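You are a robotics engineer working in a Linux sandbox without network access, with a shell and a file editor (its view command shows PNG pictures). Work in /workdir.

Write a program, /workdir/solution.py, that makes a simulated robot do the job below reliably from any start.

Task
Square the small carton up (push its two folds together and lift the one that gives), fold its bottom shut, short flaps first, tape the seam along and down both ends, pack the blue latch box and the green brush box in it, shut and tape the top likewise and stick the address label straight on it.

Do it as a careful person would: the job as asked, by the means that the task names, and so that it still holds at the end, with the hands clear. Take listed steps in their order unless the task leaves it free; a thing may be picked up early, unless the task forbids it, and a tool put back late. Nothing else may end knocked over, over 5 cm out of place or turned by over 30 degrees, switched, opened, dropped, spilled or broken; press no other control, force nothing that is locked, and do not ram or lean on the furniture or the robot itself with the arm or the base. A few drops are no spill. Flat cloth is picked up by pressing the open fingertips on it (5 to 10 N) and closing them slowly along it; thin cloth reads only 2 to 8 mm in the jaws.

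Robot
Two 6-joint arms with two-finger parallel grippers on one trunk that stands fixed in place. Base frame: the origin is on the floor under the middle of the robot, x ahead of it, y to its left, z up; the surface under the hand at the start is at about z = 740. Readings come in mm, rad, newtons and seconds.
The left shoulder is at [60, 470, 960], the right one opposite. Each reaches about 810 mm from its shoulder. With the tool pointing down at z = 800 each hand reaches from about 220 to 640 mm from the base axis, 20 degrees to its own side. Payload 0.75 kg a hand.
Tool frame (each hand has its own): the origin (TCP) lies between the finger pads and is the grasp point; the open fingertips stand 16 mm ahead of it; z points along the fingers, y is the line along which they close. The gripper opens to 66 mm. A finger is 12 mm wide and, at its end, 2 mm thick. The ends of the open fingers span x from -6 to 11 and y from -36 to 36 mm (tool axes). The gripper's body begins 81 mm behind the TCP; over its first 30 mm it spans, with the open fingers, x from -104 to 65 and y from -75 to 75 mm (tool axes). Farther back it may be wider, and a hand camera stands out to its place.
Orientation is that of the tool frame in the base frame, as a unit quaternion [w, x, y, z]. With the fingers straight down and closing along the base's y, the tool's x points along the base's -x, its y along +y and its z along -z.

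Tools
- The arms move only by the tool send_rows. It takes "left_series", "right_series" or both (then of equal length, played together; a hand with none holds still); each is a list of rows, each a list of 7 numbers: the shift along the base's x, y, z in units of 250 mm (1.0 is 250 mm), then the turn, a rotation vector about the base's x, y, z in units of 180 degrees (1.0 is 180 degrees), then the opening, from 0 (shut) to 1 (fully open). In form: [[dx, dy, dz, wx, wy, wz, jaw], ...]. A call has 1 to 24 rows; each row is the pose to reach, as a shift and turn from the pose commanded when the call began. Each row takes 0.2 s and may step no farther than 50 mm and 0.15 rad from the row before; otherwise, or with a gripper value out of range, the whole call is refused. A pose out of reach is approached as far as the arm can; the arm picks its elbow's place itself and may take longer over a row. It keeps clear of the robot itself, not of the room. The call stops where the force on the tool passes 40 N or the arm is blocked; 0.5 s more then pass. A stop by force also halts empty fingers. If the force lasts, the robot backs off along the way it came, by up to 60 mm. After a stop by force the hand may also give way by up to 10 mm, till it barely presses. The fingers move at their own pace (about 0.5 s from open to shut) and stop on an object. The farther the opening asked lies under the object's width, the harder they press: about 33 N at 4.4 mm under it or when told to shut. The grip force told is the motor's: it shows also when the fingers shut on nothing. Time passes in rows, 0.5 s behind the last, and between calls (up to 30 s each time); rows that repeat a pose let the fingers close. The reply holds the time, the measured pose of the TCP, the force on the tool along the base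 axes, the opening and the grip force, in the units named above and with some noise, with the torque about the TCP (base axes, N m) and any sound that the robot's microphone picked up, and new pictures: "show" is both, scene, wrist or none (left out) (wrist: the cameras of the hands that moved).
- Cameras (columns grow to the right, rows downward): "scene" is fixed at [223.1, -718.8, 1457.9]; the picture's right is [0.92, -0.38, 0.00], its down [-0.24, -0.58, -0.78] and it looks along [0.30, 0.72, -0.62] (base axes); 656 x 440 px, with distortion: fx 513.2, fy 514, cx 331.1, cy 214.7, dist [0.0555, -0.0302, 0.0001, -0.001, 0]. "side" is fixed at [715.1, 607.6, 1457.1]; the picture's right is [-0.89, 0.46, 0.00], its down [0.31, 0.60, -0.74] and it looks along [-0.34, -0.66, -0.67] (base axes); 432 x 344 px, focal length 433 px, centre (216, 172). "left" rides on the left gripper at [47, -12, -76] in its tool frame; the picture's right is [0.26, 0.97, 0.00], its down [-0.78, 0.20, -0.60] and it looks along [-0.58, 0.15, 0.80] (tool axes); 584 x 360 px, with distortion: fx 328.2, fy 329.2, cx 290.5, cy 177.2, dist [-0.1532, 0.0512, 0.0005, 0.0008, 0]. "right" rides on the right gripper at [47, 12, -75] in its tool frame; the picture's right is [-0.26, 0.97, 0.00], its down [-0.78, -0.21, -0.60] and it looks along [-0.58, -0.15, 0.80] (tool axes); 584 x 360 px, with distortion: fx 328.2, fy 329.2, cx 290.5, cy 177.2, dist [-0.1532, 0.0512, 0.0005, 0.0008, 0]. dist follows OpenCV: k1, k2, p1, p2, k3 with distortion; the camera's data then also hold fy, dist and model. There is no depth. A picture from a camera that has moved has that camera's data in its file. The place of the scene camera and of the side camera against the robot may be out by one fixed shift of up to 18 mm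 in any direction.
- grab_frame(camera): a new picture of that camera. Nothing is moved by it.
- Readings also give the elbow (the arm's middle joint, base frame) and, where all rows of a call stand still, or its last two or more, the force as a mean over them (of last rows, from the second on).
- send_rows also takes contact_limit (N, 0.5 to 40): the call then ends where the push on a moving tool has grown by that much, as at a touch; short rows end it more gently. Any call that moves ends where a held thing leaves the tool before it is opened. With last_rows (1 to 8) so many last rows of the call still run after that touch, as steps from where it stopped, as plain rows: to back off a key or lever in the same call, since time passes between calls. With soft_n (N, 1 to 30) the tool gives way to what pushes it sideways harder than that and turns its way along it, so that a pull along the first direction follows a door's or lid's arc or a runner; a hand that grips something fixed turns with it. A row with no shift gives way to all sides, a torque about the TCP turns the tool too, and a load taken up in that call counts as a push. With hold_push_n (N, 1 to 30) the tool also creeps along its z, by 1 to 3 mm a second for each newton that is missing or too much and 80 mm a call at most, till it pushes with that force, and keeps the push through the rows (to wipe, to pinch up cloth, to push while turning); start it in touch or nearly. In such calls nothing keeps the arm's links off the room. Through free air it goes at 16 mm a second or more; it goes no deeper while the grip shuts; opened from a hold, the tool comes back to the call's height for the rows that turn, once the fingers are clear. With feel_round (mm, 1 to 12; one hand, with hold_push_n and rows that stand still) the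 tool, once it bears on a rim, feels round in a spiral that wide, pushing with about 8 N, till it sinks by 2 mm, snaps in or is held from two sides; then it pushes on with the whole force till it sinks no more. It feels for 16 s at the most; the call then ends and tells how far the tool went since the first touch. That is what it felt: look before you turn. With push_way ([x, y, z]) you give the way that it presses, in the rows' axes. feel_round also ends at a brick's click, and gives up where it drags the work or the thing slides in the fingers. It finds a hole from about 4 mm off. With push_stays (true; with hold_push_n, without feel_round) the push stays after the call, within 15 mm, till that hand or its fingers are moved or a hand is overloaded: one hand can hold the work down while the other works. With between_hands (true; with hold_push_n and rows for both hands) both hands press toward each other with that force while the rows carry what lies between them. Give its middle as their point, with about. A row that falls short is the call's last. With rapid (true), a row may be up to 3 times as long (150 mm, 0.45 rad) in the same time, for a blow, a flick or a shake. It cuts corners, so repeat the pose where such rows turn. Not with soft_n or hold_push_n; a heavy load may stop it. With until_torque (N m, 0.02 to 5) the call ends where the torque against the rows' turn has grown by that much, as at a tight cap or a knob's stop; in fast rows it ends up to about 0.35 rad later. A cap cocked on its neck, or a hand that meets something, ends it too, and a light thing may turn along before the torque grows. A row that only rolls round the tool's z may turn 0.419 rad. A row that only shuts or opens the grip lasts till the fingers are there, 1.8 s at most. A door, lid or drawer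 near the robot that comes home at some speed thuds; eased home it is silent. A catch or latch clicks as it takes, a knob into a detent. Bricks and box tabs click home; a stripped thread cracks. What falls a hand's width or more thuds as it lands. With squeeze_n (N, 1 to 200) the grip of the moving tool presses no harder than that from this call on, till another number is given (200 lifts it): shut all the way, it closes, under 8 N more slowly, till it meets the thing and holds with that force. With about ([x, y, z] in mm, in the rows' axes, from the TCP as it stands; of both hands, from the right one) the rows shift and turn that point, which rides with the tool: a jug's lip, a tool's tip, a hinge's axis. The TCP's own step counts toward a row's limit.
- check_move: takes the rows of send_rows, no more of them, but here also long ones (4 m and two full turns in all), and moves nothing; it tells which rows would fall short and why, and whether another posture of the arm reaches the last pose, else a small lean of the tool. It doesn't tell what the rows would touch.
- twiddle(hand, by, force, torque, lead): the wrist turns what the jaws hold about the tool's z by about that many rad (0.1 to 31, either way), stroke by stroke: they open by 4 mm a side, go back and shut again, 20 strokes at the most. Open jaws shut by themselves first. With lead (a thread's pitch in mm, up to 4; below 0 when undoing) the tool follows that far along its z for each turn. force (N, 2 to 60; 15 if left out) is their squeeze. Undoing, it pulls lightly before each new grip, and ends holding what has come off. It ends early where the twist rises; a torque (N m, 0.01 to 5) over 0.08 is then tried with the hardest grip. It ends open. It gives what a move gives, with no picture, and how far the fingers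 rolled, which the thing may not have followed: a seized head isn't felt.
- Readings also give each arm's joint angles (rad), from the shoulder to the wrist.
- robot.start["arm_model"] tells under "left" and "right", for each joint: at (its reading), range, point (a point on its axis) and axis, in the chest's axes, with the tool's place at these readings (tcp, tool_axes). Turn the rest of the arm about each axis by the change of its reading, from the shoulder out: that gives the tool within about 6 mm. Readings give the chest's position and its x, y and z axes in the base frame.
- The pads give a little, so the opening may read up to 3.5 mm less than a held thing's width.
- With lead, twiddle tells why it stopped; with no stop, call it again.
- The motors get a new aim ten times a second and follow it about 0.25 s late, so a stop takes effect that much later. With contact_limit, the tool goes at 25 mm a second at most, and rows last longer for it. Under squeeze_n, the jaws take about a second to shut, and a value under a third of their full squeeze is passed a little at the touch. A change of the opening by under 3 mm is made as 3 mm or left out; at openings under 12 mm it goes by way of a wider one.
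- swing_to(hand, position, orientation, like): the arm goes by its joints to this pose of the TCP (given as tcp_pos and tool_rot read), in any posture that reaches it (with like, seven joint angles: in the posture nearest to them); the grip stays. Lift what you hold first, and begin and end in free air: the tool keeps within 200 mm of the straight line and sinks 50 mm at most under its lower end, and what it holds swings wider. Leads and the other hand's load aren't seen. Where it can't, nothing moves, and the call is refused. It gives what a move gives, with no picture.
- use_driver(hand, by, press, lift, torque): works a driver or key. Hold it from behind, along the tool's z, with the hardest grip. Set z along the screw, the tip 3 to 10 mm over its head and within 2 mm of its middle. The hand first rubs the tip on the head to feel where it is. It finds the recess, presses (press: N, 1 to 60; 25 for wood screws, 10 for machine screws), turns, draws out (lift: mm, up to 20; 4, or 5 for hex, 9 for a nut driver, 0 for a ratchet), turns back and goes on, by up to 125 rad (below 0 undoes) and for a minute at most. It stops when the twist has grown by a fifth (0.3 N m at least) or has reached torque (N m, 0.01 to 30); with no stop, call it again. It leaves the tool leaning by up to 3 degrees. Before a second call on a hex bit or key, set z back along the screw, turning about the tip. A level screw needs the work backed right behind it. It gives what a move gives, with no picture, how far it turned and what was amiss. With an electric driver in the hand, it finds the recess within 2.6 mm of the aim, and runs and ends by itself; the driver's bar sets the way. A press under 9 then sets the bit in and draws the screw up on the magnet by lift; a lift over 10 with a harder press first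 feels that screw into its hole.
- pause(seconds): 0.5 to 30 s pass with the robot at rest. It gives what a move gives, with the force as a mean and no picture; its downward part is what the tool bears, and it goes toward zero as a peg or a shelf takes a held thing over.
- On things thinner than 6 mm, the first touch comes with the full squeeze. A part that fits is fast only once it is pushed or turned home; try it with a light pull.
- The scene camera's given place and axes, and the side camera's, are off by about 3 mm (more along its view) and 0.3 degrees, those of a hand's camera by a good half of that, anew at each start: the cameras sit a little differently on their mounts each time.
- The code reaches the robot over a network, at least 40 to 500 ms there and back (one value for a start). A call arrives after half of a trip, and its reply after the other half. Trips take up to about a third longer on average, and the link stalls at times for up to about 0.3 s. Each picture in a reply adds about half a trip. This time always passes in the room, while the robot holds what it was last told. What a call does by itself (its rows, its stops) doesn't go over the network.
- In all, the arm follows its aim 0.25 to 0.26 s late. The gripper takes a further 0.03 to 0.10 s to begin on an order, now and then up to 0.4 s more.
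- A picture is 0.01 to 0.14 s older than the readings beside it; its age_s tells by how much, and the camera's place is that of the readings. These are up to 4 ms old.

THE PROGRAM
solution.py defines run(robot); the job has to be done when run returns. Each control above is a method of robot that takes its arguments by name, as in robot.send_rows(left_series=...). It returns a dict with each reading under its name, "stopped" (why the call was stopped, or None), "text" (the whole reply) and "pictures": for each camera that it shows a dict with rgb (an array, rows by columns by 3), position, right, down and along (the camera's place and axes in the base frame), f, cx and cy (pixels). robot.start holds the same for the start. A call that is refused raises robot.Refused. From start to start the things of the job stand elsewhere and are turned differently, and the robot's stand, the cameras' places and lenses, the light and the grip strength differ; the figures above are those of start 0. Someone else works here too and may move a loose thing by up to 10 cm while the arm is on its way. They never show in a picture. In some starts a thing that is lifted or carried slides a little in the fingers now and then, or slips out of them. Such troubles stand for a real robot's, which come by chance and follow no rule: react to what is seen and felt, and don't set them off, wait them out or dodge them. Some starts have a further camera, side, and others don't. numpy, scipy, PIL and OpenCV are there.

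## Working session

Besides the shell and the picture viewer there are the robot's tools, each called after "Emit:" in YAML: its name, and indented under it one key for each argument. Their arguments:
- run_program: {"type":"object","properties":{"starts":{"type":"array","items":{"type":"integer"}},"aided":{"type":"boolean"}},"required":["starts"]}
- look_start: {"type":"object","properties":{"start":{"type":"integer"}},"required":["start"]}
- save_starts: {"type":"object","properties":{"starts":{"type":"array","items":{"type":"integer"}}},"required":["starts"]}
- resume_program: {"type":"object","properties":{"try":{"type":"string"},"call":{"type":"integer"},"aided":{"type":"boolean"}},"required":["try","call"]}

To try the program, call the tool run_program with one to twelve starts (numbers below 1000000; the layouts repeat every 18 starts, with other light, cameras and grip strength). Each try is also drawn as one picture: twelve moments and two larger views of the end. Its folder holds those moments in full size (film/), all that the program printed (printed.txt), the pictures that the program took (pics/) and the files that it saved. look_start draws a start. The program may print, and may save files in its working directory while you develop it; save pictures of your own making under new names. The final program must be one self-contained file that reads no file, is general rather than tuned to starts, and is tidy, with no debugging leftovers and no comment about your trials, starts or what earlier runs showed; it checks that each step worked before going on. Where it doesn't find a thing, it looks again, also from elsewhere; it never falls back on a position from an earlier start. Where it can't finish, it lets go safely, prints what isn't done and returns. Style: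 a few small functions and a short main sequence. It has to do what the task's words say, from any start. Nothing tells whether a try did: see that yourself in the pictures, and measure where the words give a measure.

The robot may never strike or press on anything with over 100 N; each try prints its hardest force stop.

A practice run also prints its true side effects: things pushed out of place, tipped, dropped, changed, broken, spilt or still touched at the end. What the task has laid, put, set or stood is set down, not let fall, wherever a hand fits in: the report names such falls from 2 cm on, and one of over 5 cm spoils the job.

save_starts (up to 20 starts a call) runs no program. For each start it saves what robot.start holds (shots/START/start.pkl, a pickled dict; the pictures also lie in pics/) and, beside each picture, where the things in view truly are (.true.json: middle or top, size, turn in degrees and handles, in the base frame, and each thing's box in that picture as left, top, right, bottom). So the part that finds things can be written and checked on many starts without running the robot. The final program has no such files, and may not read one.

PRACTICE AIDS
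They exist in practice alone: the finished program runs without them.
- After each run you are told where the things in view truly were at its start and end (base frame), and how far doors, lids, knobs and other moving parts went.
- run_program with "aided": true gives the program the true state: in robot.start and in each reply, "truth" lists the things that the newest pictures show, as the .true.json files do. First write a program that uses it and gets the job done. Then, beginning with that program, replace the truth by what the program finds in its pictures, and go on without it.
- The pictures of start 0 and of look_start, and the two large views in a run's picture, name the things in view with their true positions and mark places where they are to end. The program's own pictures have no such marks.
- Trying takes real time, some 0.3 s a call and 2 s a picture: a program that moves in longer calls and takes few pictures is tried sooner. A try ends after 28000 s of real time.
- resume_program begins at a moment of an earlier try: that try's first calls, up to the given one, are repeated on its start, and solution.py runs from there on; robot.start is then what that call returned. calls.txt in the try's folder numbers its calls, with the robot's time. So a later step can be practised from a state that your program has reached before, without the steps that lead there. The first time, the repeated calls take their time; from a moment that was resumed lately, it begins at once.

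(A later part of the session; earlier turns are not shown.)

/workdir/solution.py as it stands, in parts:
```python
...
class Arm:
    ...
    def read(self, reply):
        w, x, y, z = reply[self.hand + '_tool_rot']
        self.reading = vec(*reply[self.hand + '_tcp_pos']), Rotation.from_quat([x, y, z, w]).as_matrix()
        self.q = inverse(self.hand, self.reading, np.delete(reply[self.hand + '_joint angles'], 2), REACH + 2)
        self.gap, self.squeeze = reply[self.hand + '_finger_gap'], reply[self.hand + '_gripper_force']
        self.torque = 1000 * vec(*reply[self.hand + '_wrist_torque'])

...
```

```bash
cd /workdir; ls; wc -l src/*.py; cat src/f_run.py; cat dev/mk.py
```

```text
__pycache__
dev
pics
runs
shots
solution.py
src
start0
tmp
  445 src/a_motion.py
  283 src/b_sight.py
  199 src/c_look.py
  373 src/d_plan.py
  688 src/e_job.py
   23 src/f_run.py
 2011 total
def attempt(b, name, step):
    """Does a step; after a failure the hands let go, and it is tried anew."""
    for b.tries in range(4):
        try:
            step(b)
            return True
        except (Failed, b.robot.Refused) as trouble:
            print(f'Trying to {name}: {trouble}.')
        for _ in range(3):
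            with contextlib.suppress(Failed, b.robot.Refused):
                let_go(b)
                break
    return False


def run(robot):
    b = Body(robot)
    for done, (name, step) in enumerate(JOB):
        if not attempt(b, name, step):
            print('Not done:', '; '.join(name for name, _ in JOB[done:]))
            return
    b.home(*HANDS)
    print('The carton is packed, taped and labelled.')
# usage: mk.py LAST TRIES [run:start:mark ...]      builds the practice program;   mk.py final   builds the real one
import sys, glob, base64, pickle, os, py_compile, zlib
parts = sorted(glob.glob('/workdir/src/[a-e]_*.py'))
if sys.argv[1] == 'final': out = '\n\n'.join(open(f).read() for f in parts + ['/workdir/src/f_run.py'])
else:
    out = '\n\n'.join(open(f).read() for f in parts + ['/workdir/dev/tools.py'] + ([os.environ['X']] if os.environ.get('X') else [])); sts = []
    for a in sys.argv[3:]:
        r, s, m = a.split(':'); d = '/workdir/runs/%03d_start%s' % (int(r), s); sts.append(pickle.load(open(d + '/mark_%s.pkl' % m, 'rb'))); print('resume', d.split('/')[-1], 'call', sts[-1]['n'])
    out += 'LAST, TRIES = %s, %s\nRESUME = %r\n' % (sys.argv[1], sys.argv[2], base64.b64encode(zlib.compress(pickle.dumps(sts))).decode() if sts else None)
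open('/workdir/solution.py', 'w').write(out); py_compile.compile('/workdir/solution.py', doraise=True)
```

```bash
cd /workdir; sed -i 's/except (Failed, b.robot.Refused) as trouble:/except (Failed, ValueError, b.robot.Refused) as trouble:/' src/f_run.py; python3 dev/mk.py final; wc -l solution.py; head -60 solution.py; grep -n "open(\|truth\|pickle\|import " solution.py
```

```text
2021 solution.py
"""Squares a flat carton up, shuts and tapes its bottom, packs it, shuts and tapes its top and labels it."""
import collections
import contextlib
import copy
import itertools
import math

import cv2
import numpy as np
from scipy.ndimage import map_coordinates
from scipy.optimize import least_squares
from scipy.spatial.transform import Rotation

# Lengths are in mm, forces in N; headings, leans and bends are in degrees, joint angles in rad.
X, Y, Z = np.eye(3)
TABLE = 740.
HANDS = ('left', 'right')
SIDE, OTHER = {'left': 1, 'right': -1}, {'left': 'right', 'right': 'left'}
SHOULDER = {'left': np.array([60., 470., 960.]), 'right': np.array([60., -470., 960.])}
UPPER, CRANK, FORE, HAND, TIP, SPAN = 300., 60., 300., 199.7, 16., 66.
REACH = 603.                             # any farther, and the elbow may snap through
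LOW = np.array([-3.05, -1.81, 0.04, -3.05, -1.83, -3.05])
HIGH = np.array([3.05, 1.22, 3.10, 3.05, 2.19, 3.05])
LAG = np.radians([0.16, 0.47, 0.36, 0.13, 0.17, 0.2])         # friction: how far an unloaded joint trails its command
GIVE = np.radians([0.3, 0.26, 0.17, 0.7, 0.5, 3.3]) / 1000    # softness of the joints, per N mm


class Failed(Exception):
    """A step did not work."""


class Lost(Failed):
    """A thing has slipped out of a hand."""


def check(holds, trouble):
    if not holds:
        raise Failed(trouble)


# ---------------------------------------------------------------- geometry

def vec(*v):
    return np.array(v, float)


def unit(v):
    return np.asarray(v, float) / np.linalg.norm(v)


def flat(heading):
    return vec(math.cos(math.radians(heading)), math.sin(math.radians(heading)), 0)


def bearing(v):
    return math.degrees(math.atan2(v[1], v[0]))


def nearest(heading, wanted, period=180):
    """The equivalent of a heading that lies nearest to the wanted one."""
2:import collections
3:import contextlib
4:import copy
5:import itertools
6:import math
8:import cv2
9:import numpy as np
10:from scipy.ndimage import map_coordinates
11:from scipy.optimize import least_squares
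12:from scipy.spatial.transform import Rotation
```

```bash
cd /workdir; cat dev/tools.py; cat dev/x_gun.py; cat dev/all.sh
```

```text
import pickle, base64, time, traceback, zlib
np.set_printoptions(precision=1, suppress=True, linewidth=200)
LOG = open('log.txt', 'w'); DRY = False
def log(*a): print(*a, file=LOG, flush=True)
class Rec:
    def __init__(s, robot):
        s._r = robot; s.start = robot.start; s.Refused = robot.Refused; s.f = open('calls.pkl', 'wb'); s.n = 0; s.truth = {t['name']: t for t in robot.start.get('truth', [])}; s.last = robot.start; s.time = 0; s.body = None
        pickle.dump(('start', {}, s.strip(robot.start), None), s.f)
    def strip(s, r): return {k: (v if k != 'pictures' else {c: {a: b for a, b in p.items() if a != 'rgb'} for c, p in v.items()}) for k, v in r.items()}
    def __getattr__(s, n):
        def f(**k):
            r = getattr(s._r, n)(**k); s.n += 1; s.last = r; s.time = r.get('time_s', s.time); b = s.body
            who = [(fr.name, fr.lineno) for fr in traceback.extract_stack(limit=9) if 'solution' in fr.filename]
            pickle.dump((n, k, s.strip(r), dict(n=s.n, who=who, cal={h: (a.offset, a.askew) for h, a in b.arm.items()})), s.f); s.f.flush()
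            s.truth.update({t['name']: t for t in r.get('truth', [])})
            if r.get('stopped'): log('  #%d STOP' % s.n, r['stopped'][11:90])
            for l in r['text'].split('\n'):
                if 'heard' in l and l.replace('rip', '').strip(', ') != 'heard:': log('  #%d' % s.n, l[:60])
            return r
        return f
def cframe(T):
    A, P = [], []
    for n, d, h in (('left', vec(111.75, 0, 0), 46.7), ('right', vec(-111.75, 0, 0), 46.7), ('back', vec(0, 76.75, 0), 50.7), ('front', vec(0, -76.75, 0), 50.7)):
        w = T.get('small carton %s wall' % n if n != 'front' else 'small carton')
        if w: A.append(d); P.append(w['centre'])
        for e, s in (('bottom', -1), ('top', 1)):
            f = T.get('small carton %s %s flap' % (n, e))
            if f: A.append(d + s * h * Z); P.append(f['pivot'])
    A, P = np.array(A), np.array(P, float)
    R = Rotation.align_vectors(P - P.mean(0), A - A.mean(0))[0].as_matrix()
    return P.mean(0) - R @ A.mean(0), R
def state(r):
    T = {t['name']: t for t in r.get('truth', [])}
    if not T or DRY: return ''
    f = lambda n: ('%d' % round(T['small carton ' + n]['now'])) if 'small carton ' + n in T else '?'
    w = f('left wall') if f('left wall') != '?' else f('right wall')
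    s = 'w%s' % w + ''.join(' %s[%s]' % (e[0], ' '.join(f('%s %s flap' % (k, e)) for k in ('left', 'right', 'front', 'back'))) for e in ('bottom', 'top'))
    try:
        if w != '?' and abs(int(w) - 90) > 20: t = T['small carton']; return s + ' C(%d %d %d) h%d' % (*t['centre'], t['yaw'])
        c, R = cframe(T); return s + ' c(%.0f %.0f %.0f) h%.0f z%s' % (*c, math.degrees(math.atan2(R[1, 0], R[0, 0])) % 180, ('%+d' % round(R[2, 2]) if abs(R[2, 2]) > .9995 else R[2].round(2).tolist()))
    except Exception: return s
def iv(v): return '(' + ' '.join('%d' % round(x) for x in v) + ')'
def caller(depth=3):
    st = [fr for fr in traceback.extract_stack(limit=12)[:-2] if 'solution' in fr.filename and fr.name not in ('shift', 'f', 'g', 'home', 'travel', 'trim', 'move', 'release')]
    return '%s:%d' % (st[-1].name, st[-1].lineno)
def spy():
    def wrap(name):
        old = getattr(Body, name)
        def g(b, *a, **k):
            r = old(b, *a, **k); hands = [a[0]] if name == 'grip' else list(a[0]) if name in ('move', 'travel') else []
            log('#%d %ds %s %s' % (b.robot.n, b.robot.time, name[0], caller()), *['%s%s e%s F%s g%.0f' % (h[0].upper(), iv(b.arm[h].where()), iv(b.arm[h].miss), iv(b.robot.last.get(h + '_contact_force', (0, 0, 0))), b.arm[h].gap) for h in hands], state(b.robot.last))
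            return r
        setattr(Body, name, g)
    for n in ('move', 'travel', 'grip'): wrap(n)
    G = globals(); old_match = G['match']
    def g(views, guess):
        thing, seen = old_match(views, guess); T = B0.robot.truth; k = thing.kind
        t = T.get({'blue box': 'blue latch box', 'green box': 'green brush box', 'label': 'address label', 'stuck label': 'address label', 'tape gun': 'yellow tape gun', 'leaflet': 'carton leaflet'}.get(k.name))
        log('   SEE', k.name, 'guess', iv(guess.place), '->', thing.place, thing.angles if len(thing.angles) else '', seen, '%.2f %d' % agreement(views, k.colours, solids_of(thing)), t and ('true', t['centre'], t['yaw'], t.get('tilt')) or state(B0.robot.last))
        return thing, seen
    if not DRY: G['match'] = g
def pack_thing(t): return dict(centre=t.centre, heading=t.heading, half=t.half, kind=t.kind and [n for n in KINDS if globals()[n] is t.kind][0], angles=t.angles)
def unpack_thing(d): return Thing(**dict(d, kind=d['kind'] and globals()[d['kind']]))
KINDS = 'OVERTURNED ON_ROLL ON_ROLLER STUCK BLUE GREEN LABEL GUN LEAFLET LYING INVERTED UPRIGHT'.split()
def mark(b, name, step):
    st = dict(n=b.robot.n, step=step, truth=b.robot.truth, arms={h: dict(a.__dict__) for h, a in b.arm.items()}, things={k: pack_thing(t) for k, t in b.things.items()}, found={k: pack_thing(t) for k, t in b.found.items()},
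              fallen={k: pack_thing(t) for k, t in b.fallen.items()}, other={k: v for k, v in b.__dict__.items() if k in ('front', 'edge')}, places={k: pack_thing(v) for k, v in b.__dict__.items() if k in ('work', 'packing')})
    pickle.dump(st, open('mark_%s.pkl' % name, 'wb')); log('== mark', name, 'call', b.robot.n, JOB[step][0] if step < len(JOB) else 'end')
def begin(robot):
    global B0
    spy(); rec = Rec(robot)
    if not RESUME: b = B0 = rec.body = Body(rec); return b, 0
    p = robot.start['left_tcp_pos'] + robot.start['right_tcp_pos'] if isinstance(robot.start['left_tcp_pos'], list) else np.r_[robot.start['left_tcp_pos'], robot.start['right_tcp_pos']]
    sts = pickle.loads(zlib.decompress(base64.b64decode(RESUME)))
    st = min(sts, key=lambda s: np.abs(np.r_[s['arms']['left']['reading'][0], s['arms']['right']['reading'][0]] - p).sum())
    b = B0 = rec.body = Body.__new__(Body); b.robot, b.heard, b.arm = rec, '', {}
    for h in HANDS: b.arm[h] = Arm.__new__(Arm); b.arm[h].__dict__.update(st['arms'][h]); setattr(b, h, b.arm[h])
    b.things, b.found = ({k: unpack_thing(d) for k, d in st[n].items()} for n in ('things', 'found'))
    b.fallen = {k: unpack_thing(d) for k, d in st.get('fallen', {}).items()}; [a.drop() for a in b.arm.values()]
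    b.__dict__.update(st['other']); b.__dict__.update({k: unpack_thing(d) for k, d in st['places'].items()}); rec.n = st['n']; rec.truth = {**st['truth'], **rec.truth}
    return b, st['step']
def run(robot):
    b, first = begin(robot)
    try:
        for i in range(first, min(LAST + 1, len(JOB))):
            if i > first: b.wait(.5); mark(b, str(i), i)
            if DRY: robot.tag = str(i)
            for b.tries in range(TRIES):
                try: JOB[i][1](b); break
                except Failed as e:
                    log('FAILED', JOB[i][0], ':', e)
                    if not DRY: b.robot.grab_frame(camera='scene')
                    for _ in range(3):
                        try: let_go(b); break
                        except Failed as e: log('LET GO FAILED', e)
                    if b.tries == TRIES - 1: return
            if i == 0: log('cal', *[np.degrees(a.offset) for a in b.arm.values()], b.front, b.edge)
            if i == 1: log('plan', b.work.place, b.packing.place)
            if not DRY: b.robot.grab_frame(camera='scene')
        b.wait(.5); mark(b, str(i + 1), i + 1); log('DONE')
    except Exception:
        log(traceback.format_exc())
        if DRY: raise
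_hold_gun = hold_gun
def hold_gun(b, grip):
    _hold_gun(b, grip)
    if grip is not GRIP and not DRY: log('   GAUGE tcp', grip[0], 'rot', -np.degrees(rotvec(grip[1] @ GRIP[1].T)))
cd /workdir; timeout 560 python3 dev/fake.py $1 > tmp/d1.txt 2>&1 & timeout 560 python3 dev/fake.py $2 > tmp/d2.txt 2>&1; wait; cat tmp/d1.txt tmp/d2.txt
```

```bash
cd /workdir; python3 - <<'E'
import ast, builtins, symtable
src=open('solution.py').read()
top=symtable.symtable(src,'s','exec')
g={s.get_name() for s in top.get_symbols() if s.is_assigned() or s.is_imported() or s.is_namespace()}
used=set()
def walk(t):
    for s in t.get_symbols():
        if s.is_global() and s.is_referenced(): used.add(s.get_name())
    for c in t.get_children(): walk(c)
walk(top)
used|={s.get_name() for s in top.get_symbols() if s.is_referenced()}
print('undefined',used-g-set(dir(builtins)))
print('unused',g-used)
print(max(len(l) for l in src.split('\n')))
E
grep -n "print(" solution.py; cp solution.py tmp/final_v1.py
```

```text
undefined set()
unused {'run'}
144
1191:def footprint(carton):
1209:        yield b.clearance(footprint(carton), LOOSE)
1254:    poses, points = [*working_poses(b.work, 'left'), *packing_poses(b.packing)], [footprint(b.work), footprint(b.packing)]
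1301:        yield b.clearance(footprint(there), [CARTON]) + 5
2006:            print(f'Trying to {name}: {trouble}.')
2018:            print('Not done:', '; '.join(name for name, _ in JOB[done:]))
2021:    print('The carton is packed, taped and labelled.')
```

Emit:
run_program:
  starts: [130,131,132,133,134,135,136,137,138,139,140,141]

```text
start 130: the program ran to its end; ended at 1536 s after 538 calls; force stops 0; side effects: none; picture: runs/062_start130/film.png
truly, at the start (base frame, mm): blue latch box middle [407.0, -2.0, 760.0], turned 99.0 degrees; small carton inside top [512.0, -216.0, 818.0], turned -115.0 degrees; green brush box middle [372.0, 112.0, 756.0], turned 62.0 degrees; address label middle [562.0, 138.0, 815.0], turned -95.0 degrees; small carton back bottom flap middle [409.0, -333.0, 751.0], turned to 0.0 degrees (shut 90.0, open 0.0); small carton front bottom flap middle [472.0, -197.0, 742.0], turned to 0.0 degrees (shut 90.0, open 0.0); small carton left bottom flap middle [490.0, -167.0, 748.0], turned to 0.0 degrees (shut 90.0, open 0.0); small carton right bottom flap middle [398.0, -367.0, 744.0], turned to -0.0 degrees (shut 90.0, open 0.0); small carton back wall middle [490.0, -371.0, 751.0], turned to 178.0 degrees (shut 90.0, open 0.0); small carton left wall middle [567.0, -203.0, 748.0], turned to 2.0 degrees (shut 90.0, open 0.0); small carton right wall middle [475.0, -403.0, 744.0], turned to 2.0 degrees (shut 90.0, open 0.0); small carton back top flap middle [570.0, -408.0, 751.0], turned to 0.0 degrees (shut 90.0, open 0.0); small carton front top flap middle [633.0, -272.0, 742.0], turned to 0.0 degrees (shut 90.0, open 0.0); small carton left top flap middle [645.0, -239.0, 748.0], turned to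 0.0 degrees (shut 90.0, open 0.0); small carton right top flap middle [552.0, -438.0, 744.0], turned to -0.0 degrees (shut 90.0, open 0.0); label feeder middle [588.0, 136.0, 777.0], turned -95.0 degrees
truly, at the end (base frame, mm): small carton middle [342.0, -149.0, 793.0], turned 133.0 degrees; blue latch box middle [422.0, -70.0, 767.0], turned 41.0 degrees; small carton inside top [398.0, -97.0, 748.0], turned 133.0 degrees; green brush box middle [367.0, -116.0, 763.0], turned 43.0 degrees; address label middle [424.0, -70.0, 845.0], turned -136.0 degrees; small carton front top flap middle [370.0, -123.0, 843.0], turned to 90.1 degrees (shut 90.0, open 0.0); small carton left top flap middle [445.0, -150.0, 837.0], turned to 93.8 degrees (shut 90.0, open 0.0); small carton left wall middle [472.0, -176.0, 793.0], turned to 87.5 degrees (shut 90.0, open 0.0); small carton back top flap middle [422.0, -66.0, 843.0], turned to 90.3 degrees (shut 90.0, open 0.0); small carton front bottom flap middle [370.0, -123.0, 742.0], turned to 89.9 degrees (shut 90.0, open 0.0); small carton left bottom flap middle [445.0, -150.0, 746.0], turned to 89.7 degrees (shut 90.0, open 0.0); small carton back wall middle [450.0, -40.0, 792.0], turned to 92.5 degrees (shut 90.0, open 0.0); small carton back bottom flap middle [422.0, -66.0, 742.0], turned to 89.9 degrees (shut 90.0, open 0.0); yellow tape gun middle [534.0, -632.0, 769.0], turned 22.0 degrees; label feeder middle [588.0, 136.0, 777.0], turned -95.0 degrees
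truly, parts that move: small carton back bottom flap turns from 90 (shut) to 0 (open) degrees: 0 at the start, -68.6 to 90.4 on the way, 89.9 at the end; small carton front bottom flap turns from 90 (shut) to 0 (open) degrees: 0 at the start, -66.8 to 90.5 on the way, 89.9 at the end; small carton left bottom flap turns from 90 (shut) to 0 (open) degrees: 0 at the start, 0 to 162.9 on the way, 89.7 at the end; small carton right bottom flap turns from 90 (shut) to 0 (open) degrees: -0 at the start, -4.2 to 159.8 on the way, 89.7 at the end; small carton back wall turns from 90 (shut) to 0 (open) degrees: 178 at the start, 45 to 178 on the way, 92.5 at the end; small carton left wall turns from 90 (shut) to 0 (open) degrees: 2 at the start, 2 to 135 on the way, 87.5 at the end; small carton right wall turns from 90 (shut) to 0 (open) degrees: 2 at the start, 2 to 135 on the way, 87.5 at the end; small carton back top flap turns from 90 (shut) to 0 (open) degrees: 0 at the start, -65.9 to 90.4 on the way, 90.3 at the end
The carton is packed, taped and labelled.

start 131: the program ran to its end; ended at 1414 s after 518 calls; force stops 0; side effects: none; picture: runs/062_start131/film.png
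truly, at the start (base frame, mm): small carton middle [435.0, -81.0, 742.0], turned -98.0 degrees; blue latch box middle [351.0, 107.0, 760.0], turned 63.0 degrees; small carton inside top [391.0, -75.0, 818.0], turned -98.0 degrees; green brush box middle [364.0, 262.0, 756.0], turned 37.0 degrees; address label middle [585.0, 214.0, 815.0], turned -84.0 degrees; small carton left bottom flap middle [355.0, -35.0, 748.0], turned to 0.0 degrees (shut 90.0, open 0.0); small carton front bottom flap middle [347.0, -69.0, 742.0], turned to 0.0 degrees (shut 90.0, open 0.0); small carton back bottom flap middle [326.0, -217.0, 751.0], turned to 0.0 degrees (shut 90.0, open 0.0); small carton left wall middle [440.0, -46.0, 748.0], turned to 2.0 degrees (shut 90.0, open 0.0); small carton back wall middle [414.0, -230.0, 751.0], turned to 178.0 degrees (shut 90.0, open 0.0); small carton right bottom flap middle [325.0, -253.0, 744.0], turned to -0.0 degrees (shut 90.0, open 0.0); small carton right wall middle [409.0, -265.0, 744.0], turned to 2.0 degrees (shut 90.0, open 0.0); small carton left top flap middle [524.0, -58.0, 748.0], turned to 0.0 degrees (shut 90.0, open 0.0); small carton front top flap middle [523.0, -93.0, 742.0], turned to 0.0 degrees (shut 90.0, open 0.0); small carton back top flap middle [502.0, -242.0, 751.0], turned to 0.0 degrees (shut 90.0, open 0.0); label feeder middle [611.0, 217.0, 777.0], turned -84.0 degrees
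truly, at the end (base frame, mm): small carton middle [354.0, -150.0, 793.0], turned 136.0 degrees; blue latch box middle [429.0, -68.0, 767.0], turned 45.0 degrees; small carton inside top [407.0, -95.0, 748.0], turned 136.0 degrees; green brush box middle [380.0, -118.0, 763.0], turned 45.0 degrees; address label middle [430.0, -70.0, 845.0], turned -134.0 degrees; small carton front top flap middle [381.0, -123.0, 843.0], turned to 90.1 degrees (shut 90.0, open 0.0); small carton left top flap middle [457.0, -146.0, 836.0], turned to 95.1 degrees (shut 90.0, open 0.0); small carton left wall middle [486.0, -171.0, 792.0], turned to 87.5 degrees (shut 90.0, open 0.0); yellow tape gun middle [536.0, -465.0, 769.0], turned 5.0 degrees; small carton back top flap middle [430.0, -63.0, 843.0], turned to 90.3 degrees (shut 90.0, open 0.0); small carton front bottom flap middle [381.0, -123.0, 742.0], turned to 89.9 degrees (shut 90.0, open 0.0); small carton left bottom flap middle [457.0, -146.0, 746.0], turned to 89.7 degrees (shut 90.0, open 0.0); label feeder middle [611.0, 217.0, 777.0], turned -84.0 degrees; small carton back wall middle [456.0, -36.0, 792.0], turned to 92.5 degrees (shut 90.0, open 0.0); small carton back bottom flap middle [430.0, -63.0, 742.0], turned to 89.9 degrees (shut 90.0, open 0.0)
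truly, parts that move: small carton left bottom flap turns from 90 (shut) to 0 (open) degrees: 0 at the start, 0 to 165 on the way, 89.7 at the end; small carton front bottom flap turns from 90 (shut) to 0 (open) degrees: 0 at the start, -67.3 to 90.5 on the way, 89.9 at the end; small carton back bottom flap turns from 90 (shut) to 0 (open) degrees: 0 at the start, -68.6 to 90.4 on the way, 89.9 at the end; small carton left wall turns from 90 (shut) to 0 (open) degrees: 2 at the start, 2 to 135 on the way, 87.5 at the end; small carton back wall turns from 90 (shut) to 0 (open) degrees: 178 at the start, 45 to 178 on the way, 92.5 at the end; small carton right bottom flap turns from 90 (shut) to 0 (open) degrees: -0 at the start, -5 to 160.5 on the way, 89.7 at the end; small carton right wall turns from 90 (shut) to 0 (open) degrees: 2 at the start, 2 to 135 on the way, 87.5 at the end; small carton left top flap turns from 90 (shut) to 0 (open) degrees: 0 at the start, 0 to 164.2 on the way, 95.1 at the end
The carton is packed, taped and labelled.

start 132: the program ran to its end; ended at 1386 s after 536 calls; force stops 0; side effects: none; picture: runs/062_start132/film.png
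truly, at the start (base frame, mm): small carton middle [375.0, -116.0, 742.0], turned -64.0 degrees; blue latch box middle [442.0, 82.0, 760.0], turned -79.0 degrees; small carton inside top [334.0, -136.0, 818.0], turned -64.0 degrees; green brush box middle [310.0, 111.0, 756.0], turned 170.0 degrees; address label middle [581.0, 147.0, 815.0], turned -83.0 degrees; small carton back bottom flap middle [360.0, -290.0, 751.0], turned to 0.0 degrees (shut 90.0, open 0.0); small carton back wall middle [440.0, -251.0, 751.0], turned to 178.0 degrees (shut 90.0, open 0.0); small carton front bottom flap middle [295.0, -155.0, 742.0], turned to 0.0 degrees (shut 90.0, open 0.0); small carton left bottom flap middle [283.0, -122.0, 748.0], turned to 0.0 degrees (shut 90.0, open 0.0); small carton left wall middle [359.0, -85.0, 748.0], turned to 2.0 degrees (shut 90.0, open 0.0); small carton right bottom flap middle [379.0, -320.0, 744.0], turned to -0.0 degrees (shut 90.0, open 0.0); small carton right wall middle [456.0, -283.0, 744.0], turned to 2.0 degrees (shut 90.0, open 0.0); small carton back top flap middle [520.0, -212.0, 751.0], turned to 0.0 degrees (shut 90.0, open 0.0); small carton front top flap middle [454.0, -78.0, 742.0], turned to 0.0 degrees (shut 90.0, open 0.0); small carton left top flap middle [436.0, -48.0, 748.0], turned to 0.0 degrees (shut 90.0, open 0.0); label feeder middle [607.0, 150.0, 777.0], turned -83.0 degrees
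truly, at the end (base frame, mm): small carton middle [339.0, -154.0, 792.0], turned 135.0 degrees; blue latch box middle [415.0, -74.0, 767.0], turned 45.0 degrees; green brush box middle [364.0, -121.0, 763.0], turned -137.0 degrees; address label middle [419.0, -79.0, 845.0], turned -134.0 degrees; small carton front top flap middle [366.0, -127.0, 843.0], turned to 90.2 degrees (shut 90.0, open 0.0); small carton left top flap middle [442.0, -150.0, 835.0], turned to 96.8 degrees (shut 90.0, open 0.0); small carton left wall middle [470.0, -176.0, 792.0], turned to 87.5 degrees (shut 90.0, open 0.0); yellow tape gun middle [470.0, -559.0, 769.0], turned 17.0 degrees; small carton back top flap middle [416.0, -67.0, 843.0], turned to 90.4 degrees (shut 90.0, open 0.0); small carton front bottom flap middle [366.0, -127.0, 742.0], turned to 90.0 degrees (shut 90.0, open 0.0); small carton left bottom flap middle [442.0, -150.0, 745.0], turned to 89.7 degrees (shut 90.0, open 0.0); small carton back wall middle [443.0, -40.0, 792.0], turned to 92.5 degrees (shut 90.0, open 0.0); small carton back bottom flap middle [416.0, -67.0, 742.0], turned to 90.0 degrees (shut 90.0, open 0.0); label feeder middle [607.0, 150.0, 777.0], turned -83.0 degrees
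truly, parts that move: small carton back bottom flap turns from 90 (shut) to 0 (open) degrees: 0 at the start, -68.1 to 90.4 on the way, 90 at the end; small carton back wall turns from 90 (shut) to 0 (open) degrees: 178 at the start, 45 to 178 on the way, 92.5 at the end; small carton front bottom flap turns from 90 (shut) to 0 (open) degrees: 0 at the start, -67.5 to 90.5 on the way, 90 at the end; small carton left bottom flap turns from 90 (shut) to 0 (open) degrees: 0 at the start, 0 to 166 on the way, 89.7 at the end; small carton left wall turns from 90 (shut) to 0 (open) degrees: 2 at the start, 2 to 135 on the way, 87.5 at the end; small carton right bottom flap turns from 90 (shut) to 0 (open) degrees: -0 at the start, -4.7 to 163.6 on the way, 89.7 at the end; small carton right wall turns from 90 (shut) to 0 (open) degrees: 2 at the start, 2 to 135 on the way, 87.5 at the end; small carton back top flap turns from 90 (shut) to 0 (open) degrees: 0 at the start, -66.6 to 90.4 on the way, 90.4 at the end
The carton is packed, taped and labelled.

start 133: the program ran to its end; ended at 1475 s after 542 calls; force stops 0; side effects: none; picture: runs/062_start133/film.png
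truly, at the start (base frame, mm): small carton middle [344.0, -228.0, 742.0], turned -85.0 degrees; blue latch box middle [321.0, -30.0, 760.0], turned 138.0 degrees; small carton inside top [300.0, -232.0, 818.0], turned -85.0 degrees; green brush box middle [317.0, 107.0, 756.0], turned 147.0 degrees; address label middle [446.0, 72.0, 815.0], turned -103.0 degrees; small carton back wall middle [356.0, -377.0, 751.0], turned to 178.0 degrees (shut 90.0, open 0.0); small carton left wall middle [341.0, -193.0, 748.0], turned to 2.0 degrees (shut 90.0, open 0.0); small carton front bottom flap middle [256.0, -235.0, 742.0], turned to 0.0 degrees (shut 90.0, open 0.0); small carton back bottom flap middle [268.0, -385.0, 751.0], turned to 0.0 degrees (shut 90.0, open 0.0); small carton left bottom flap middle [257.0, -200.0, 748.0], turned to 0.0 degrees (shut 90.0, open 0.0); small carton front top flap middle [433.0, -221.0, 742.0], turned to 0.0 degrees (shut 90.0, open 0.0); small carton back top flap middle [445.0, -370.0, 751.0], turned to 0.0 degrees (shut 90.0, open 0.0); small carton left top flap middle [426.0, -186.0, 748.0], turned to 0.0 degrees (shut 90.0, open 0.0); small carton right wall middle [359.0, -413.0, 744.0], turned to 2.0 degrees (shut 90.0, open 0.0); small carton right bottom flap middle [274.0, -419.0, 744.0], turned to -0.0 degrees (shut 90.0, open 0.0); label feeder middle [472.0, 67.0, 777.0], turned -103.0 degrees
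truly, at the end (base frame, mm): small carton middle [289.0, -200.0, 793.0], turned 144.0 degrees; blue latch box middle [347.0, -104.0, 767.0], turned -128.0 degrees; small carton inside top [334.0, -138.0, 748.0], turned 144.0 degrees; green brush box middle [307.0, -162.0, 763.0], turned -128.0 degrees; address label middle [357.0, -109.0, 845.0], turned -126.0 degrees; small carton front top flap middle [312.0, -169.0, 843.0], turned to 90.2 degrees (shut 90.0, open 0.0); small carton left top flap middle [392.0, -181.0, 836.0], turned to 95.4 degrees (shut 90.0, open 0.0); small carton left wall middle [423.0, -203.0, 792.0], turned to 88.5 degrees (shut 90.0, open 0.0); small carton back top flap middle [354.0, -105.0, 843.0], turned to 90.5 degrees (shut 90.0, open 0.0); yellow tape gun middle [412.0, -577.0, 769.0], turned 25.0 degrees; small carton front bottom flap middle [312.0, -169.0, 742.0], turned to 89.9 degrees (shut 90.0, open 0.0); small carton left bottom flap middle [392.0, -181.0, 745.0], turned to 89.7 degrees (shut 90.0, open 0.0); small carton right wall middle [243.0, -71.0, 792.0], turned to 88.5 degrees (shut 90.0, open 0.0); small carton back wall middle [377.0, -74.0, 792.0], turned to 91.5 degrees (shut 90.0, open 0.0); small carton back bottom flap middle [354.0, -105.0, 742.0], turned to 90.0 degrees (shut 90.0, open 0.0); label feeder middle [472.0, 66.0, 777.0], turned -102.0 degrees
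truly, parts that move: small carton back wall turns from 90 (shut) to 0 (open) degrees: 178 at the start, 45 to 178 on the way, 91.5 at the end; small carton left wall turns from 90 (shut) to 0 (open) degrees: 2 at the start, 2 to 135 on the way, 88.5 at the end; small carton front bottom flap turns from 90 (shut) to 0 (open) degrees: 0 at the start, -66.8 to 90.6 on the way, 89.9 at the end; small carton back bottom flap turns from 90 (shut) to 0 (open) degrees: 0 at the start, -68.2 to 90.5 on the way, 90 at the end; small carton left bottom flap turns from 90 (shut) to 0 (open) degrees: 0 at the start, 0 to 165.8 on the way, 89.7 at the end; small carton front top flap turns from 90 (shut) to 0 (open) degrees: 0 at the start, -68.7 to 90.5 on the way, 90.2 at the end; small carton back top flap turns from 90 (shut) to 0 (open) degrees: 0 at the start, -66.8 to 90.5 on the way, 90.5 at the end; small carton left top flap turns from 90 (shut) to 0 (open) degrees: 0 at the start, 0 to 164.9 on the way, 95.4 at the end
The carton is packed, taped and labelled.

start 134: the program ran to its end; ended at 1379 s after 513 calls; force stops 0; side effects: none; picture: runs/062_start134/film.png
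truly, at the start (base frame, mm): small carton middle [467.0, -35.0, 742.0], turned -80.0 degrees; blue latch box middle [465.0, 303.0, 760.0], turned 170.0 degrees; small carton inside top [423.0, -43.0, 818.0], turned -80.0 degrees; green brush box middle [332.0, 185.0, 756.0], turned 129.0 degrees; address label middle [636.0, 162.0, 815.0], turned -84.0 degrees; small carton front bottom flap middle [379.0, -51.0, 742.0], turned to 0.0 degrees (shut 90.0, open 0.0); small carton left bottom flap middle [377.0, -16.0, 748.0], turned to 0.0 degrees (shut 90.0, open 0.0); small carton back bottom flap middle [406.0, -199.0, 751.0], turned to 0.0 degrees (shut 90.0, open 0.0); small carton left wall middle [461.0, -1.0, 748.0], turned to 2.0 degrees (shut 90.0, open 0.0); small carton right bottom flap middle [416.0, -233.0, 744.0], turned to -0.0 degrees (shut 90.0, open 0.0); small carton back wall middle [494.0, -183.0, 751.0], turned to 178.0 degrees (shut 90.0, open 0.0); small carton right wall middle [500.0, -218.0, 744.0], turned to 2.0 degrees (shut 90.0, open 0.0); small carton left top flap middle [544.0, 14.0, 748.0], turned to 0.0 degrees (shut 90.0, open 0.0); small carton front top flap middle [554.0, -20.0, 742.0], turned to 0.0 degrees (shut 90.0, open 0.0); small carton back top flap middle [581.0, -167.0, 751.0], turned to 0.0 degrees (shut 90.0, open 0.0); small carton right top flap middle [583.0, -202.0, 744.0], turned to -0.0 degrees (shut 90.0, open 0.0)
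truly, at the end (base frame, mm): small carton middle [345.0, -142.0, 793.0], turned 133.0 degrees; blue latch box middle [423.0, -63.0, 767.0], turned -138.0 degrees; small carton inside top [401.0, -90.0, 748.0], turned 133.0 degrees; green brush box middle [370.0, -110.0, 763.0], turned -138.0 degrees; address label middle [428.0, -67.0, 845.0], turned -138.0 degrees; small carton front top flap middle [373.0, -117.0, 843.0], turned to 90.2 degrees (shut 90.0, open 0.0); small carton left top flap middle [449.0, -144.0, 835.0], turned to 96.5 degrees (shut 90.0, open 0.0); yellow tape gun middle [490.0, -466.0, 769.0], turned -10.0 degrees; small carton left wall middle [476.0, -171.0, 792.0], turned to 88.0 degrees (shut 90.0, open 0.0); small carton back top flap middle [426.0, -60.0, 843.0], turned to 90.5 degrees (shut 90.0, open 0.0); small carton front bottom flap middle [373.0, -117.0, 742.0], turned to 89.9 degrees (shut 90.0, open 0.0); small carton left bottom flap middle [449.0, -144.0, 746.0], turned to 89.7 degrees (shut 90.0, open 0.0); small carton back wall middle [454.0, -35.0, 792.0], turned to 92.0 degrees (shut 90.0, open 0.0); small carton back bottom flap middle [426.0, -60.0, 742.0], turned to 89.9 degrees (shut 90.0, open 0.0)
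truly, parts that move: small carton front bottom flap turns from 90 (shut) to 0 (open) degrees: 0 at the start, -66.3 to 90.5 on the way, 89.9 at the end; small carton left bottom flap turns from 90 (shut) to 0 (open) degrees: 0 at the start, 0 to 166 on the way, 89.7 at the end; small carton back bottom flap turns from 90 (shut) to 0 (open) degrees: 0 at the start, -68.1 to 90.5 on the way, 89.9 at the end; small carton left wall turns from 90 (shut) to 0 (open) degrees: 2 at the start, 2 to 135 on the way, 88 at the end; small carton right bottom flap turns from 90 (shut) to 0 (open) degrees: -0 at the start, -5 to 162.3 on the way, 89.7 at the end; small carton back wall turns from 90 (shut) to 0 (open) degrees: 178 at the start, 45 to 178 on the way, 92 at the end; small carton right wall turns from 90 (shut) to 0 (open) degrees: 2 at the start, 2 to 135 on the way, 88 at the end; small carton left top flap turns from 90 (shut) to 0 (open) degrees: 0 at the start, 0 to 165.7 on the way, 96.5 at the end
The carton is packed, taped and labelled.

start 135: the program ran to its end; ended at 1517 s after 579 calls; force stops 0; side effects: none; picture: runs/062_start135/film.png
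truly, at the start (base frame, mm): small carton middle [545.0, -159.0, 742.0], turned -91.0 degrees; blue latch box middle [340.0, -35.0, 760.0], turned -87.0 degrees; small carton inside top [500.0, -158.0, 818.0], turned -91.0 degrees; green brush box middle [430.0, 59.0, 756.0], turned 145.0 degrees; address label middle [579.0, 115.0, 815.0], turned -65.0 degrees; small carton back bottom flap middle [453.0, -307.0, 751.0], turned to 0.0 degrees (shut 90.0, open 0.0); small carton front bottom flap middle [456.0, -157.0, 742.0], turned to 0.0 degrees (shut 90.0, open 0.0); small carton left bottom flap middle [461.0, -122.0, 748.0], turned to 0.0 degrees (shut 90.0, open 0.0); small carton right bottom flap middle [456.0, -342.0, 744.0], turned to -0.0 degrees (shut 90.0, open 0.0); small carton back wall middle [542.0, -309.0, 751.0], turned to 178.0 degrees (shut 90.0, open 0.0); small carton left wall middle [546.0, -124.0, 748.0], turned to 2.0 degrees (shut 90.0, open 0.0); small carton right wall middle [541.0, -344.0, 744.0], turned to 2.0 degrees (shut 90.0, open 0.0); small carton back top flap middle [631.0, -311.0, 751.0], turned to 0.0 degrees (shut 90.0, open 0.0); small carton front top flap middle [634.0, -161.0, 742.0], turned to 0.0 degrees (shut 90.0, open 0.0); small carton left top flap middle [630.0, -125.0, 748.0], turned to 0.0 degrees (shut 90.0, open 0.0); label feeder middle [603.0, 126.0, 777.0], turned -65.0 degrees
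truly, at the end (base frame, mm): small carton middle [343.0, -153.0, 793.0], turned 136.0 degrees; blue latch box middle [418.0, -72.0, 767.0], turned -135.0 degrees; small carton inside top [396.0, -97.0, 748.0], turned 136.0 degrees; green brush box middle [366.0, -119.0, 763.0], turned -134.0 degrees; address label middle [422.0, -69.0, 845.0], turned -134.0 degrees; small carton front top flap middle [369.0, -125.0, 843.0], turned to 90.2 degrees (shut 90.0, open 0.0); small carton left top flap middle [446.0, -147.0, 838.0], turned to 92.5 degrees (shut 90.0, open 0.0); small carton left wall middle [474.0, -173.0, 793.0], turned to 87.5 degrees (shut 90.0, open 0.0); small carton back top flap middle [418.0, -65.0, 843.0], turned to 90.4 degrees (shut 90.0, open 0.0); small carton front bottom flap middle [369.0, -125.0, 742.0], turned to 89.9 degrees (shut 90.0, open 0.0); small carton left bottom flap middle [446.0, -147.0, 746.0], turned to 89.7 degrees (shut 90.0, open 0.0); yellow tape gun middle [506.0, -562.0, 769.0], turned -5.0 degrees; small carton back wall middle [444.0, -38.0, 792.0], turned to 92.5 degrees (shut 90.0, open 0.0); small carton back bottom flap middle [418.0, -65.0, 742.0], turned to 89.9 degrees (shut 90.0, open 0.0)
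truly, parts that move: small carton back bottom flap turns from 90 (shut) to 0 (open) degrees: 0 at the start, -68 to 90.4 on the way, 89.9 at the end; small carton front bottom flap turns from 90 (shut) to 0 (open) degrees: 0 at the start, -65.8 to 90.5 on the way, 89.9 at the end; small carton left bottom flap turns from 90 (shut) to 0 (open) degrees: 0 at the start, 0 to 164.3 on the way, 89.7 at the end; small carton right bottom flap turns from 90 (shut) to 0 (open) degrees: -0 at the start, -5.4 to 158.6 on the way, 89.7 at the end; small carton back wall turns from 90 (shut) to 0 (open) degrees: 178 at the start, 45 to 178 on the way, 92.5 at the end; small carton left wall turns from 90 (shut) to 0 (open) degrees: 2 at the start, 2 to 135 on the way, 87.5 at the end; small carton right wall turns from 90 (shut) to 0 (open) degrees: 2 at the start, 2 to 135 on the way, 87.5 at the end; small carton back top flap turns from 90 (shut) to 0 (open) degrees: 0 at the start, -66.6 to 90.4 on the way, 90.4 at the end
Trying to pack the blue box: the blue box has slipped out of the left hand.
The carton is packed, taped and labelled.

start 136: the program ran to its end; ended at 1826 s after 611 calls; force stops 0; side effects: none; picture: runs/062_start136/film.png
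truly, at the start (base frame, mm): small carton middle [513.0, -249.0, 742.0], turned -102.0 degrees; blue latch box middle [389.0, -13.0, 760.0], turned -90.0 degrees; small carton inside top [469.0, -239.0, 818.0], turned -102.0 degrees; green brush box middle [334.0, 149.0, 756.0], turned -67.0 degrees; address label middle [535.0, 50.0, 815.0], turned -120.0 degrees; small carton back bottom flap middle [394.0, -376.0, 751.0], turned to 0.0 degrees (shut 90.0, open 0.0); small carton right bottom flap middle [390.0, -411.0, 744.0], turned to -0.0 degrees (shut 90.0, open 0.0); label feeder middle [558.0, 37.0, 777.0], turned -120.0 degrees; small carton front bottom flap middle [426.0, -230.0, 742.0], turned to 0.0 degrees (shut 90.0, open 0.0); small carton back wall middle [481.0, -395.0, 751.0], turned to 178.0 degrees (shut 90.0, open 0.0); small carton left bottom flap middle [437.0, -196.0, 748.0], turned to 0.0 degrees (shut 90.0, open 0.0); small carton right wall middle [473.0, -430.0, 744.0], turned to 2.0 degrees (shut 90.0, open 0.0); small carton left wall middle [520.0, -214.0, 748.0], turned to 2.0 degrees (shut 90.0, open 0.0); small carton back top flap middle [568.0, -414.0, 751.0], turned to 0.0 degrees (shut 90.0, open 0.0); small carton right top flap middle [556.0, -447.0, 744.0], turned to -0.0 degrees (shut 90.0, open 0.0); small carton front top flap middle [599.0, -267.0, 742.0], turned to 0.0 degrees (shut 90.0, open 0.0)
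truly, at the end (base frame, mm): small carton middle [338.0, -162.0, 793.0], turned 136.0 degrees; blue latch box middle [412.0, -81.0, 767.0], turned -133.0 degrees; small carton inside top [391.0, -107.0, 748.0], turned 136.0 degrees; green brush box middle [361.0, -130.0, 763.0], turned 46.0 degrees; address label middle [418.0, -83.0, 846.0], turned -133.0 degrees; small carton front top flap middle [364.0, -134.0, 843.0], turned to 90.1 degrees (shut 90.0, open 0.0); small carton left top flap middle [441.0, -158.0, 835.0], turned to 95.7 degrees (shut 90.0, open 0.0); small carton left wall middle [469.0, -183.0, 792.0], turned to 87.9 degrees (shut 90.0, open 0.0); small carton back top flap middle [415.0, -76.0, 843.0], turned to 90.4 degrees (shut 90.0, open 0.0); small carton front bottom flap middle [364.0, -135.0, 742.0], turned to 89.9 degrees (shut 90.0, open 0.0); small carton right top flap middle [338.0, -52.0, 836.0], turned to 94.6 degrees (shut 90.0, open 0.0); small carton left bottom flap middle [441.0, -158.0, 746.0], turned to 89.7 degrees (shut 90.0, open 0.0); small carton right wall middle [310.0, -27.0, 792.0], turned to 87.9 degrees (shut 90.0, open 0.0); small carton back wall middle [441.0, -48.0, 792.0], turned to 92.1 degrees (shut 90.0, open 0.0); small carton back bottom flap middle [414.0, -76.0, 742.0], turned to 89.9 degrees (shut 90.0, open 0.0); small carton right bottom flap middle [338.0, -53.0, 746.0], turned to 89.7 degrees (shut 90.0, open 0.0)
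truly, parts that move: small carton back bottom flap turns from 90 (shut) to 0 (open) degrees: 0 at the start, -67.7 to 90.5 on the way, 89.9 at the end; small carton right bottom flap turns from 90 (shut) to 0 (open) degrees: -0 at the start, -4.3 to 160.6 on the way, 89.7 at the end; small carton front bottom flap turns from 90 (shut) to 0 (open) degrees: 0 at the start, -67.5 to 90.5 on the way, 89.9 at the end; small carton back wall turns from 90 (shut) to 0 (open) degrees: 178 at the start, 45 to 178 on the way, 92.1 at the end; small carton left bottom flap turns from 90 (shut) to 0 (open) degrees: 0 at the start, 0 to 164 on the way, 89.7 at the end; small carton right wall turns from 90 (shut) to 0 (open) degrees: 2 at the start, 2 to 135 on the way, 87.9 at the end; small carton left wall turns from 90 (shut) to 0 (open) degrees: 2 at the start, 2 to 135 on the way, 87.9 at the end; small carton back top flap turns from 90 (shut) to 0 (open) degrees: 0 at the start, -67 to 90.5 on the way, 90.4 at the end
Trying to tape the bottom: the tape gun has slipped out of the right hand.
The carton is packed, taped and labelled.

start 137: the program ran to its end; ended at 1398 s after 521 calls; force stops 0; side effects: none; picture: runs/062_start137/film.png
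truly, at the start (base frame, mm): small carton middle [425.0, -144.0, 742.0], turned -80.0 degrees; blue latch box middle [419.0, 52.0, 760.0], turned 96.0 degrees; small carton inside top [381.0, -151.0, 818.0], turned -80.0 degrees; green brush box middle [423.0, 195.0, 756.0], turned -162.0 degrees; address label middle [604.0, 221.0, 815.0], turned -104.0 degrees; small carton left bottom flap middle [335.0, -123.0, 748.0], turned to 0.0 degrees (shut 90.0, open 0.0); small carton front bottom flap middle [337.0, -159.0, 742.0], turned to 0.0 degrees (shut 90.0, open 0.0); small carton left wall middle [419.0, -109.0, 748.0], turned to 2.0 degrees (shut 90.0, open 0.0); small carton back bottom flap middle [362.0, -306.0, 751.0], turned to 0.0 degrees (shut 90.0, open 0.0); small carton left top flap middle [502.0, -95.0, 748.0], turned to 0.0 degrees (shut 90.0, open 0.0); small carton front top flap middle [512.0, -129.0, 742.0], turned to 0.0 degrees (shut 90.0, open 0.0); small carton back wall middle [450.0, -291.0, 751.0], turned to 178.0 degrees (shut 90.0, open 0.0); small carton back top flap middle [538.0, -276.0, 751.0], turned to 0.0 degrees (shut 90.0, open 0.0); label feeder middle [629.0, 215.0, 777.0], turned -104.0 degrees
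truly, at the end (base frame, mm): small carton middle [348.0, -154.0, 792.0], turned 135.0 degrees; blue latch box middle [422.0, -70.0, 767.0], turned -137.0 degrees; small carton inside top [402.0, -99.0, 748.0], turned 135.0 degrees; green brush box middle [372.0, -119.0, 763.0], turned -135.0 degrees; address label middle [429.0, -76.0, 845.0], turned -134.0 degrees; small carton front top flap middle [375.0, -127.0, 843.0], turned to 90.1 degrees (shut 90.0, open 0.0); small carton left top flap middle [452.0, -150.0, 835.0], turned to 97.0 degrees (shut 90.0, open 0.0); small carton left wall middle [480.0, -176.0, 792.0], turned to 87.5 degrees (shut 90.0, open 0.0); small carton back top flap middle [425.0, -67.0, 843.0], turned to 90.4 degrees (shut 90.0, open 0.0); yellow tape gun middle [526.0, -521.0, 769.0], turned 10.0 degrees; small carton front bottom flap middle [375.0, -127.0, 742.0], turned to 90.0 degrees (shut 90.0, open 0.0); small carton left bottom flap middle [451.0, -150.0, 745.0], turned to 89.7 degrees (shut 90.0, open 0.0); small carton right top flap middle [349.0, -44.0, 836.0], turned to 95.1 degrees (shut 90.0, open 0.0); small carton right wall middle [321.0, -18.0, 792.0], turned to 87.5 degrees (shut 90.0, open 0.0); small carton back wall middle [452.0, -40.0, 792.0], turned to 92.5 degrees (shut 90.0, open 0.0); small carton back bottom flap middle [425.0, -67.0, 742.0], turned to 90.0 degrees (shut 90.0, open 0.0)
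truly, parts that move: small carton left bottom flap turns from 90 (shut) to 0 (open) degrees: 0 at the start, 0 to 165.3 on the way, 89.7 at the end; small carton front bottom flap turns from 90 (shut) to 0 (open) degrees: 0 at the start, -65.9 to 90.5 on the way, 90 at the end; small carton left wall turns from 90 (shut) to 0 (open) degrees: 2 at the start, 2 to 135 on the way, 87.5 at the end; small carton back bottom flap turns from 90 (shut) to 0 (open) degrees: 0 at the start, -67.3 to 90.5 on the way, 90 at the end; small carton left top flap turns from 90 (shut) to 0 (open) degrees: 0 at the start, 0 to 166.2 on the way, 97 at the end; small carton front top flap turns from 90 (shut) to 0 (open) degrees: 0 at the start, -68.2 to 90.5 on the way, 90.1 at the end; small carton back wall turns from 90 (shut) to 0 (open) degrees: 178 at the start, 45 to 178 on the way, 92.5 at the end; small carton back top flap turns from 90 (shut) to 0 (open) degrees: 0 at the start, -67.7 to 90.5 on the way, 90.4 at the end
The carton is packed, taped and labelled.

start 138: the program ran to its end; ended at 1734 s after 630 calls; force stops 0; side effects: none; picture: runs/062_start138/film.png
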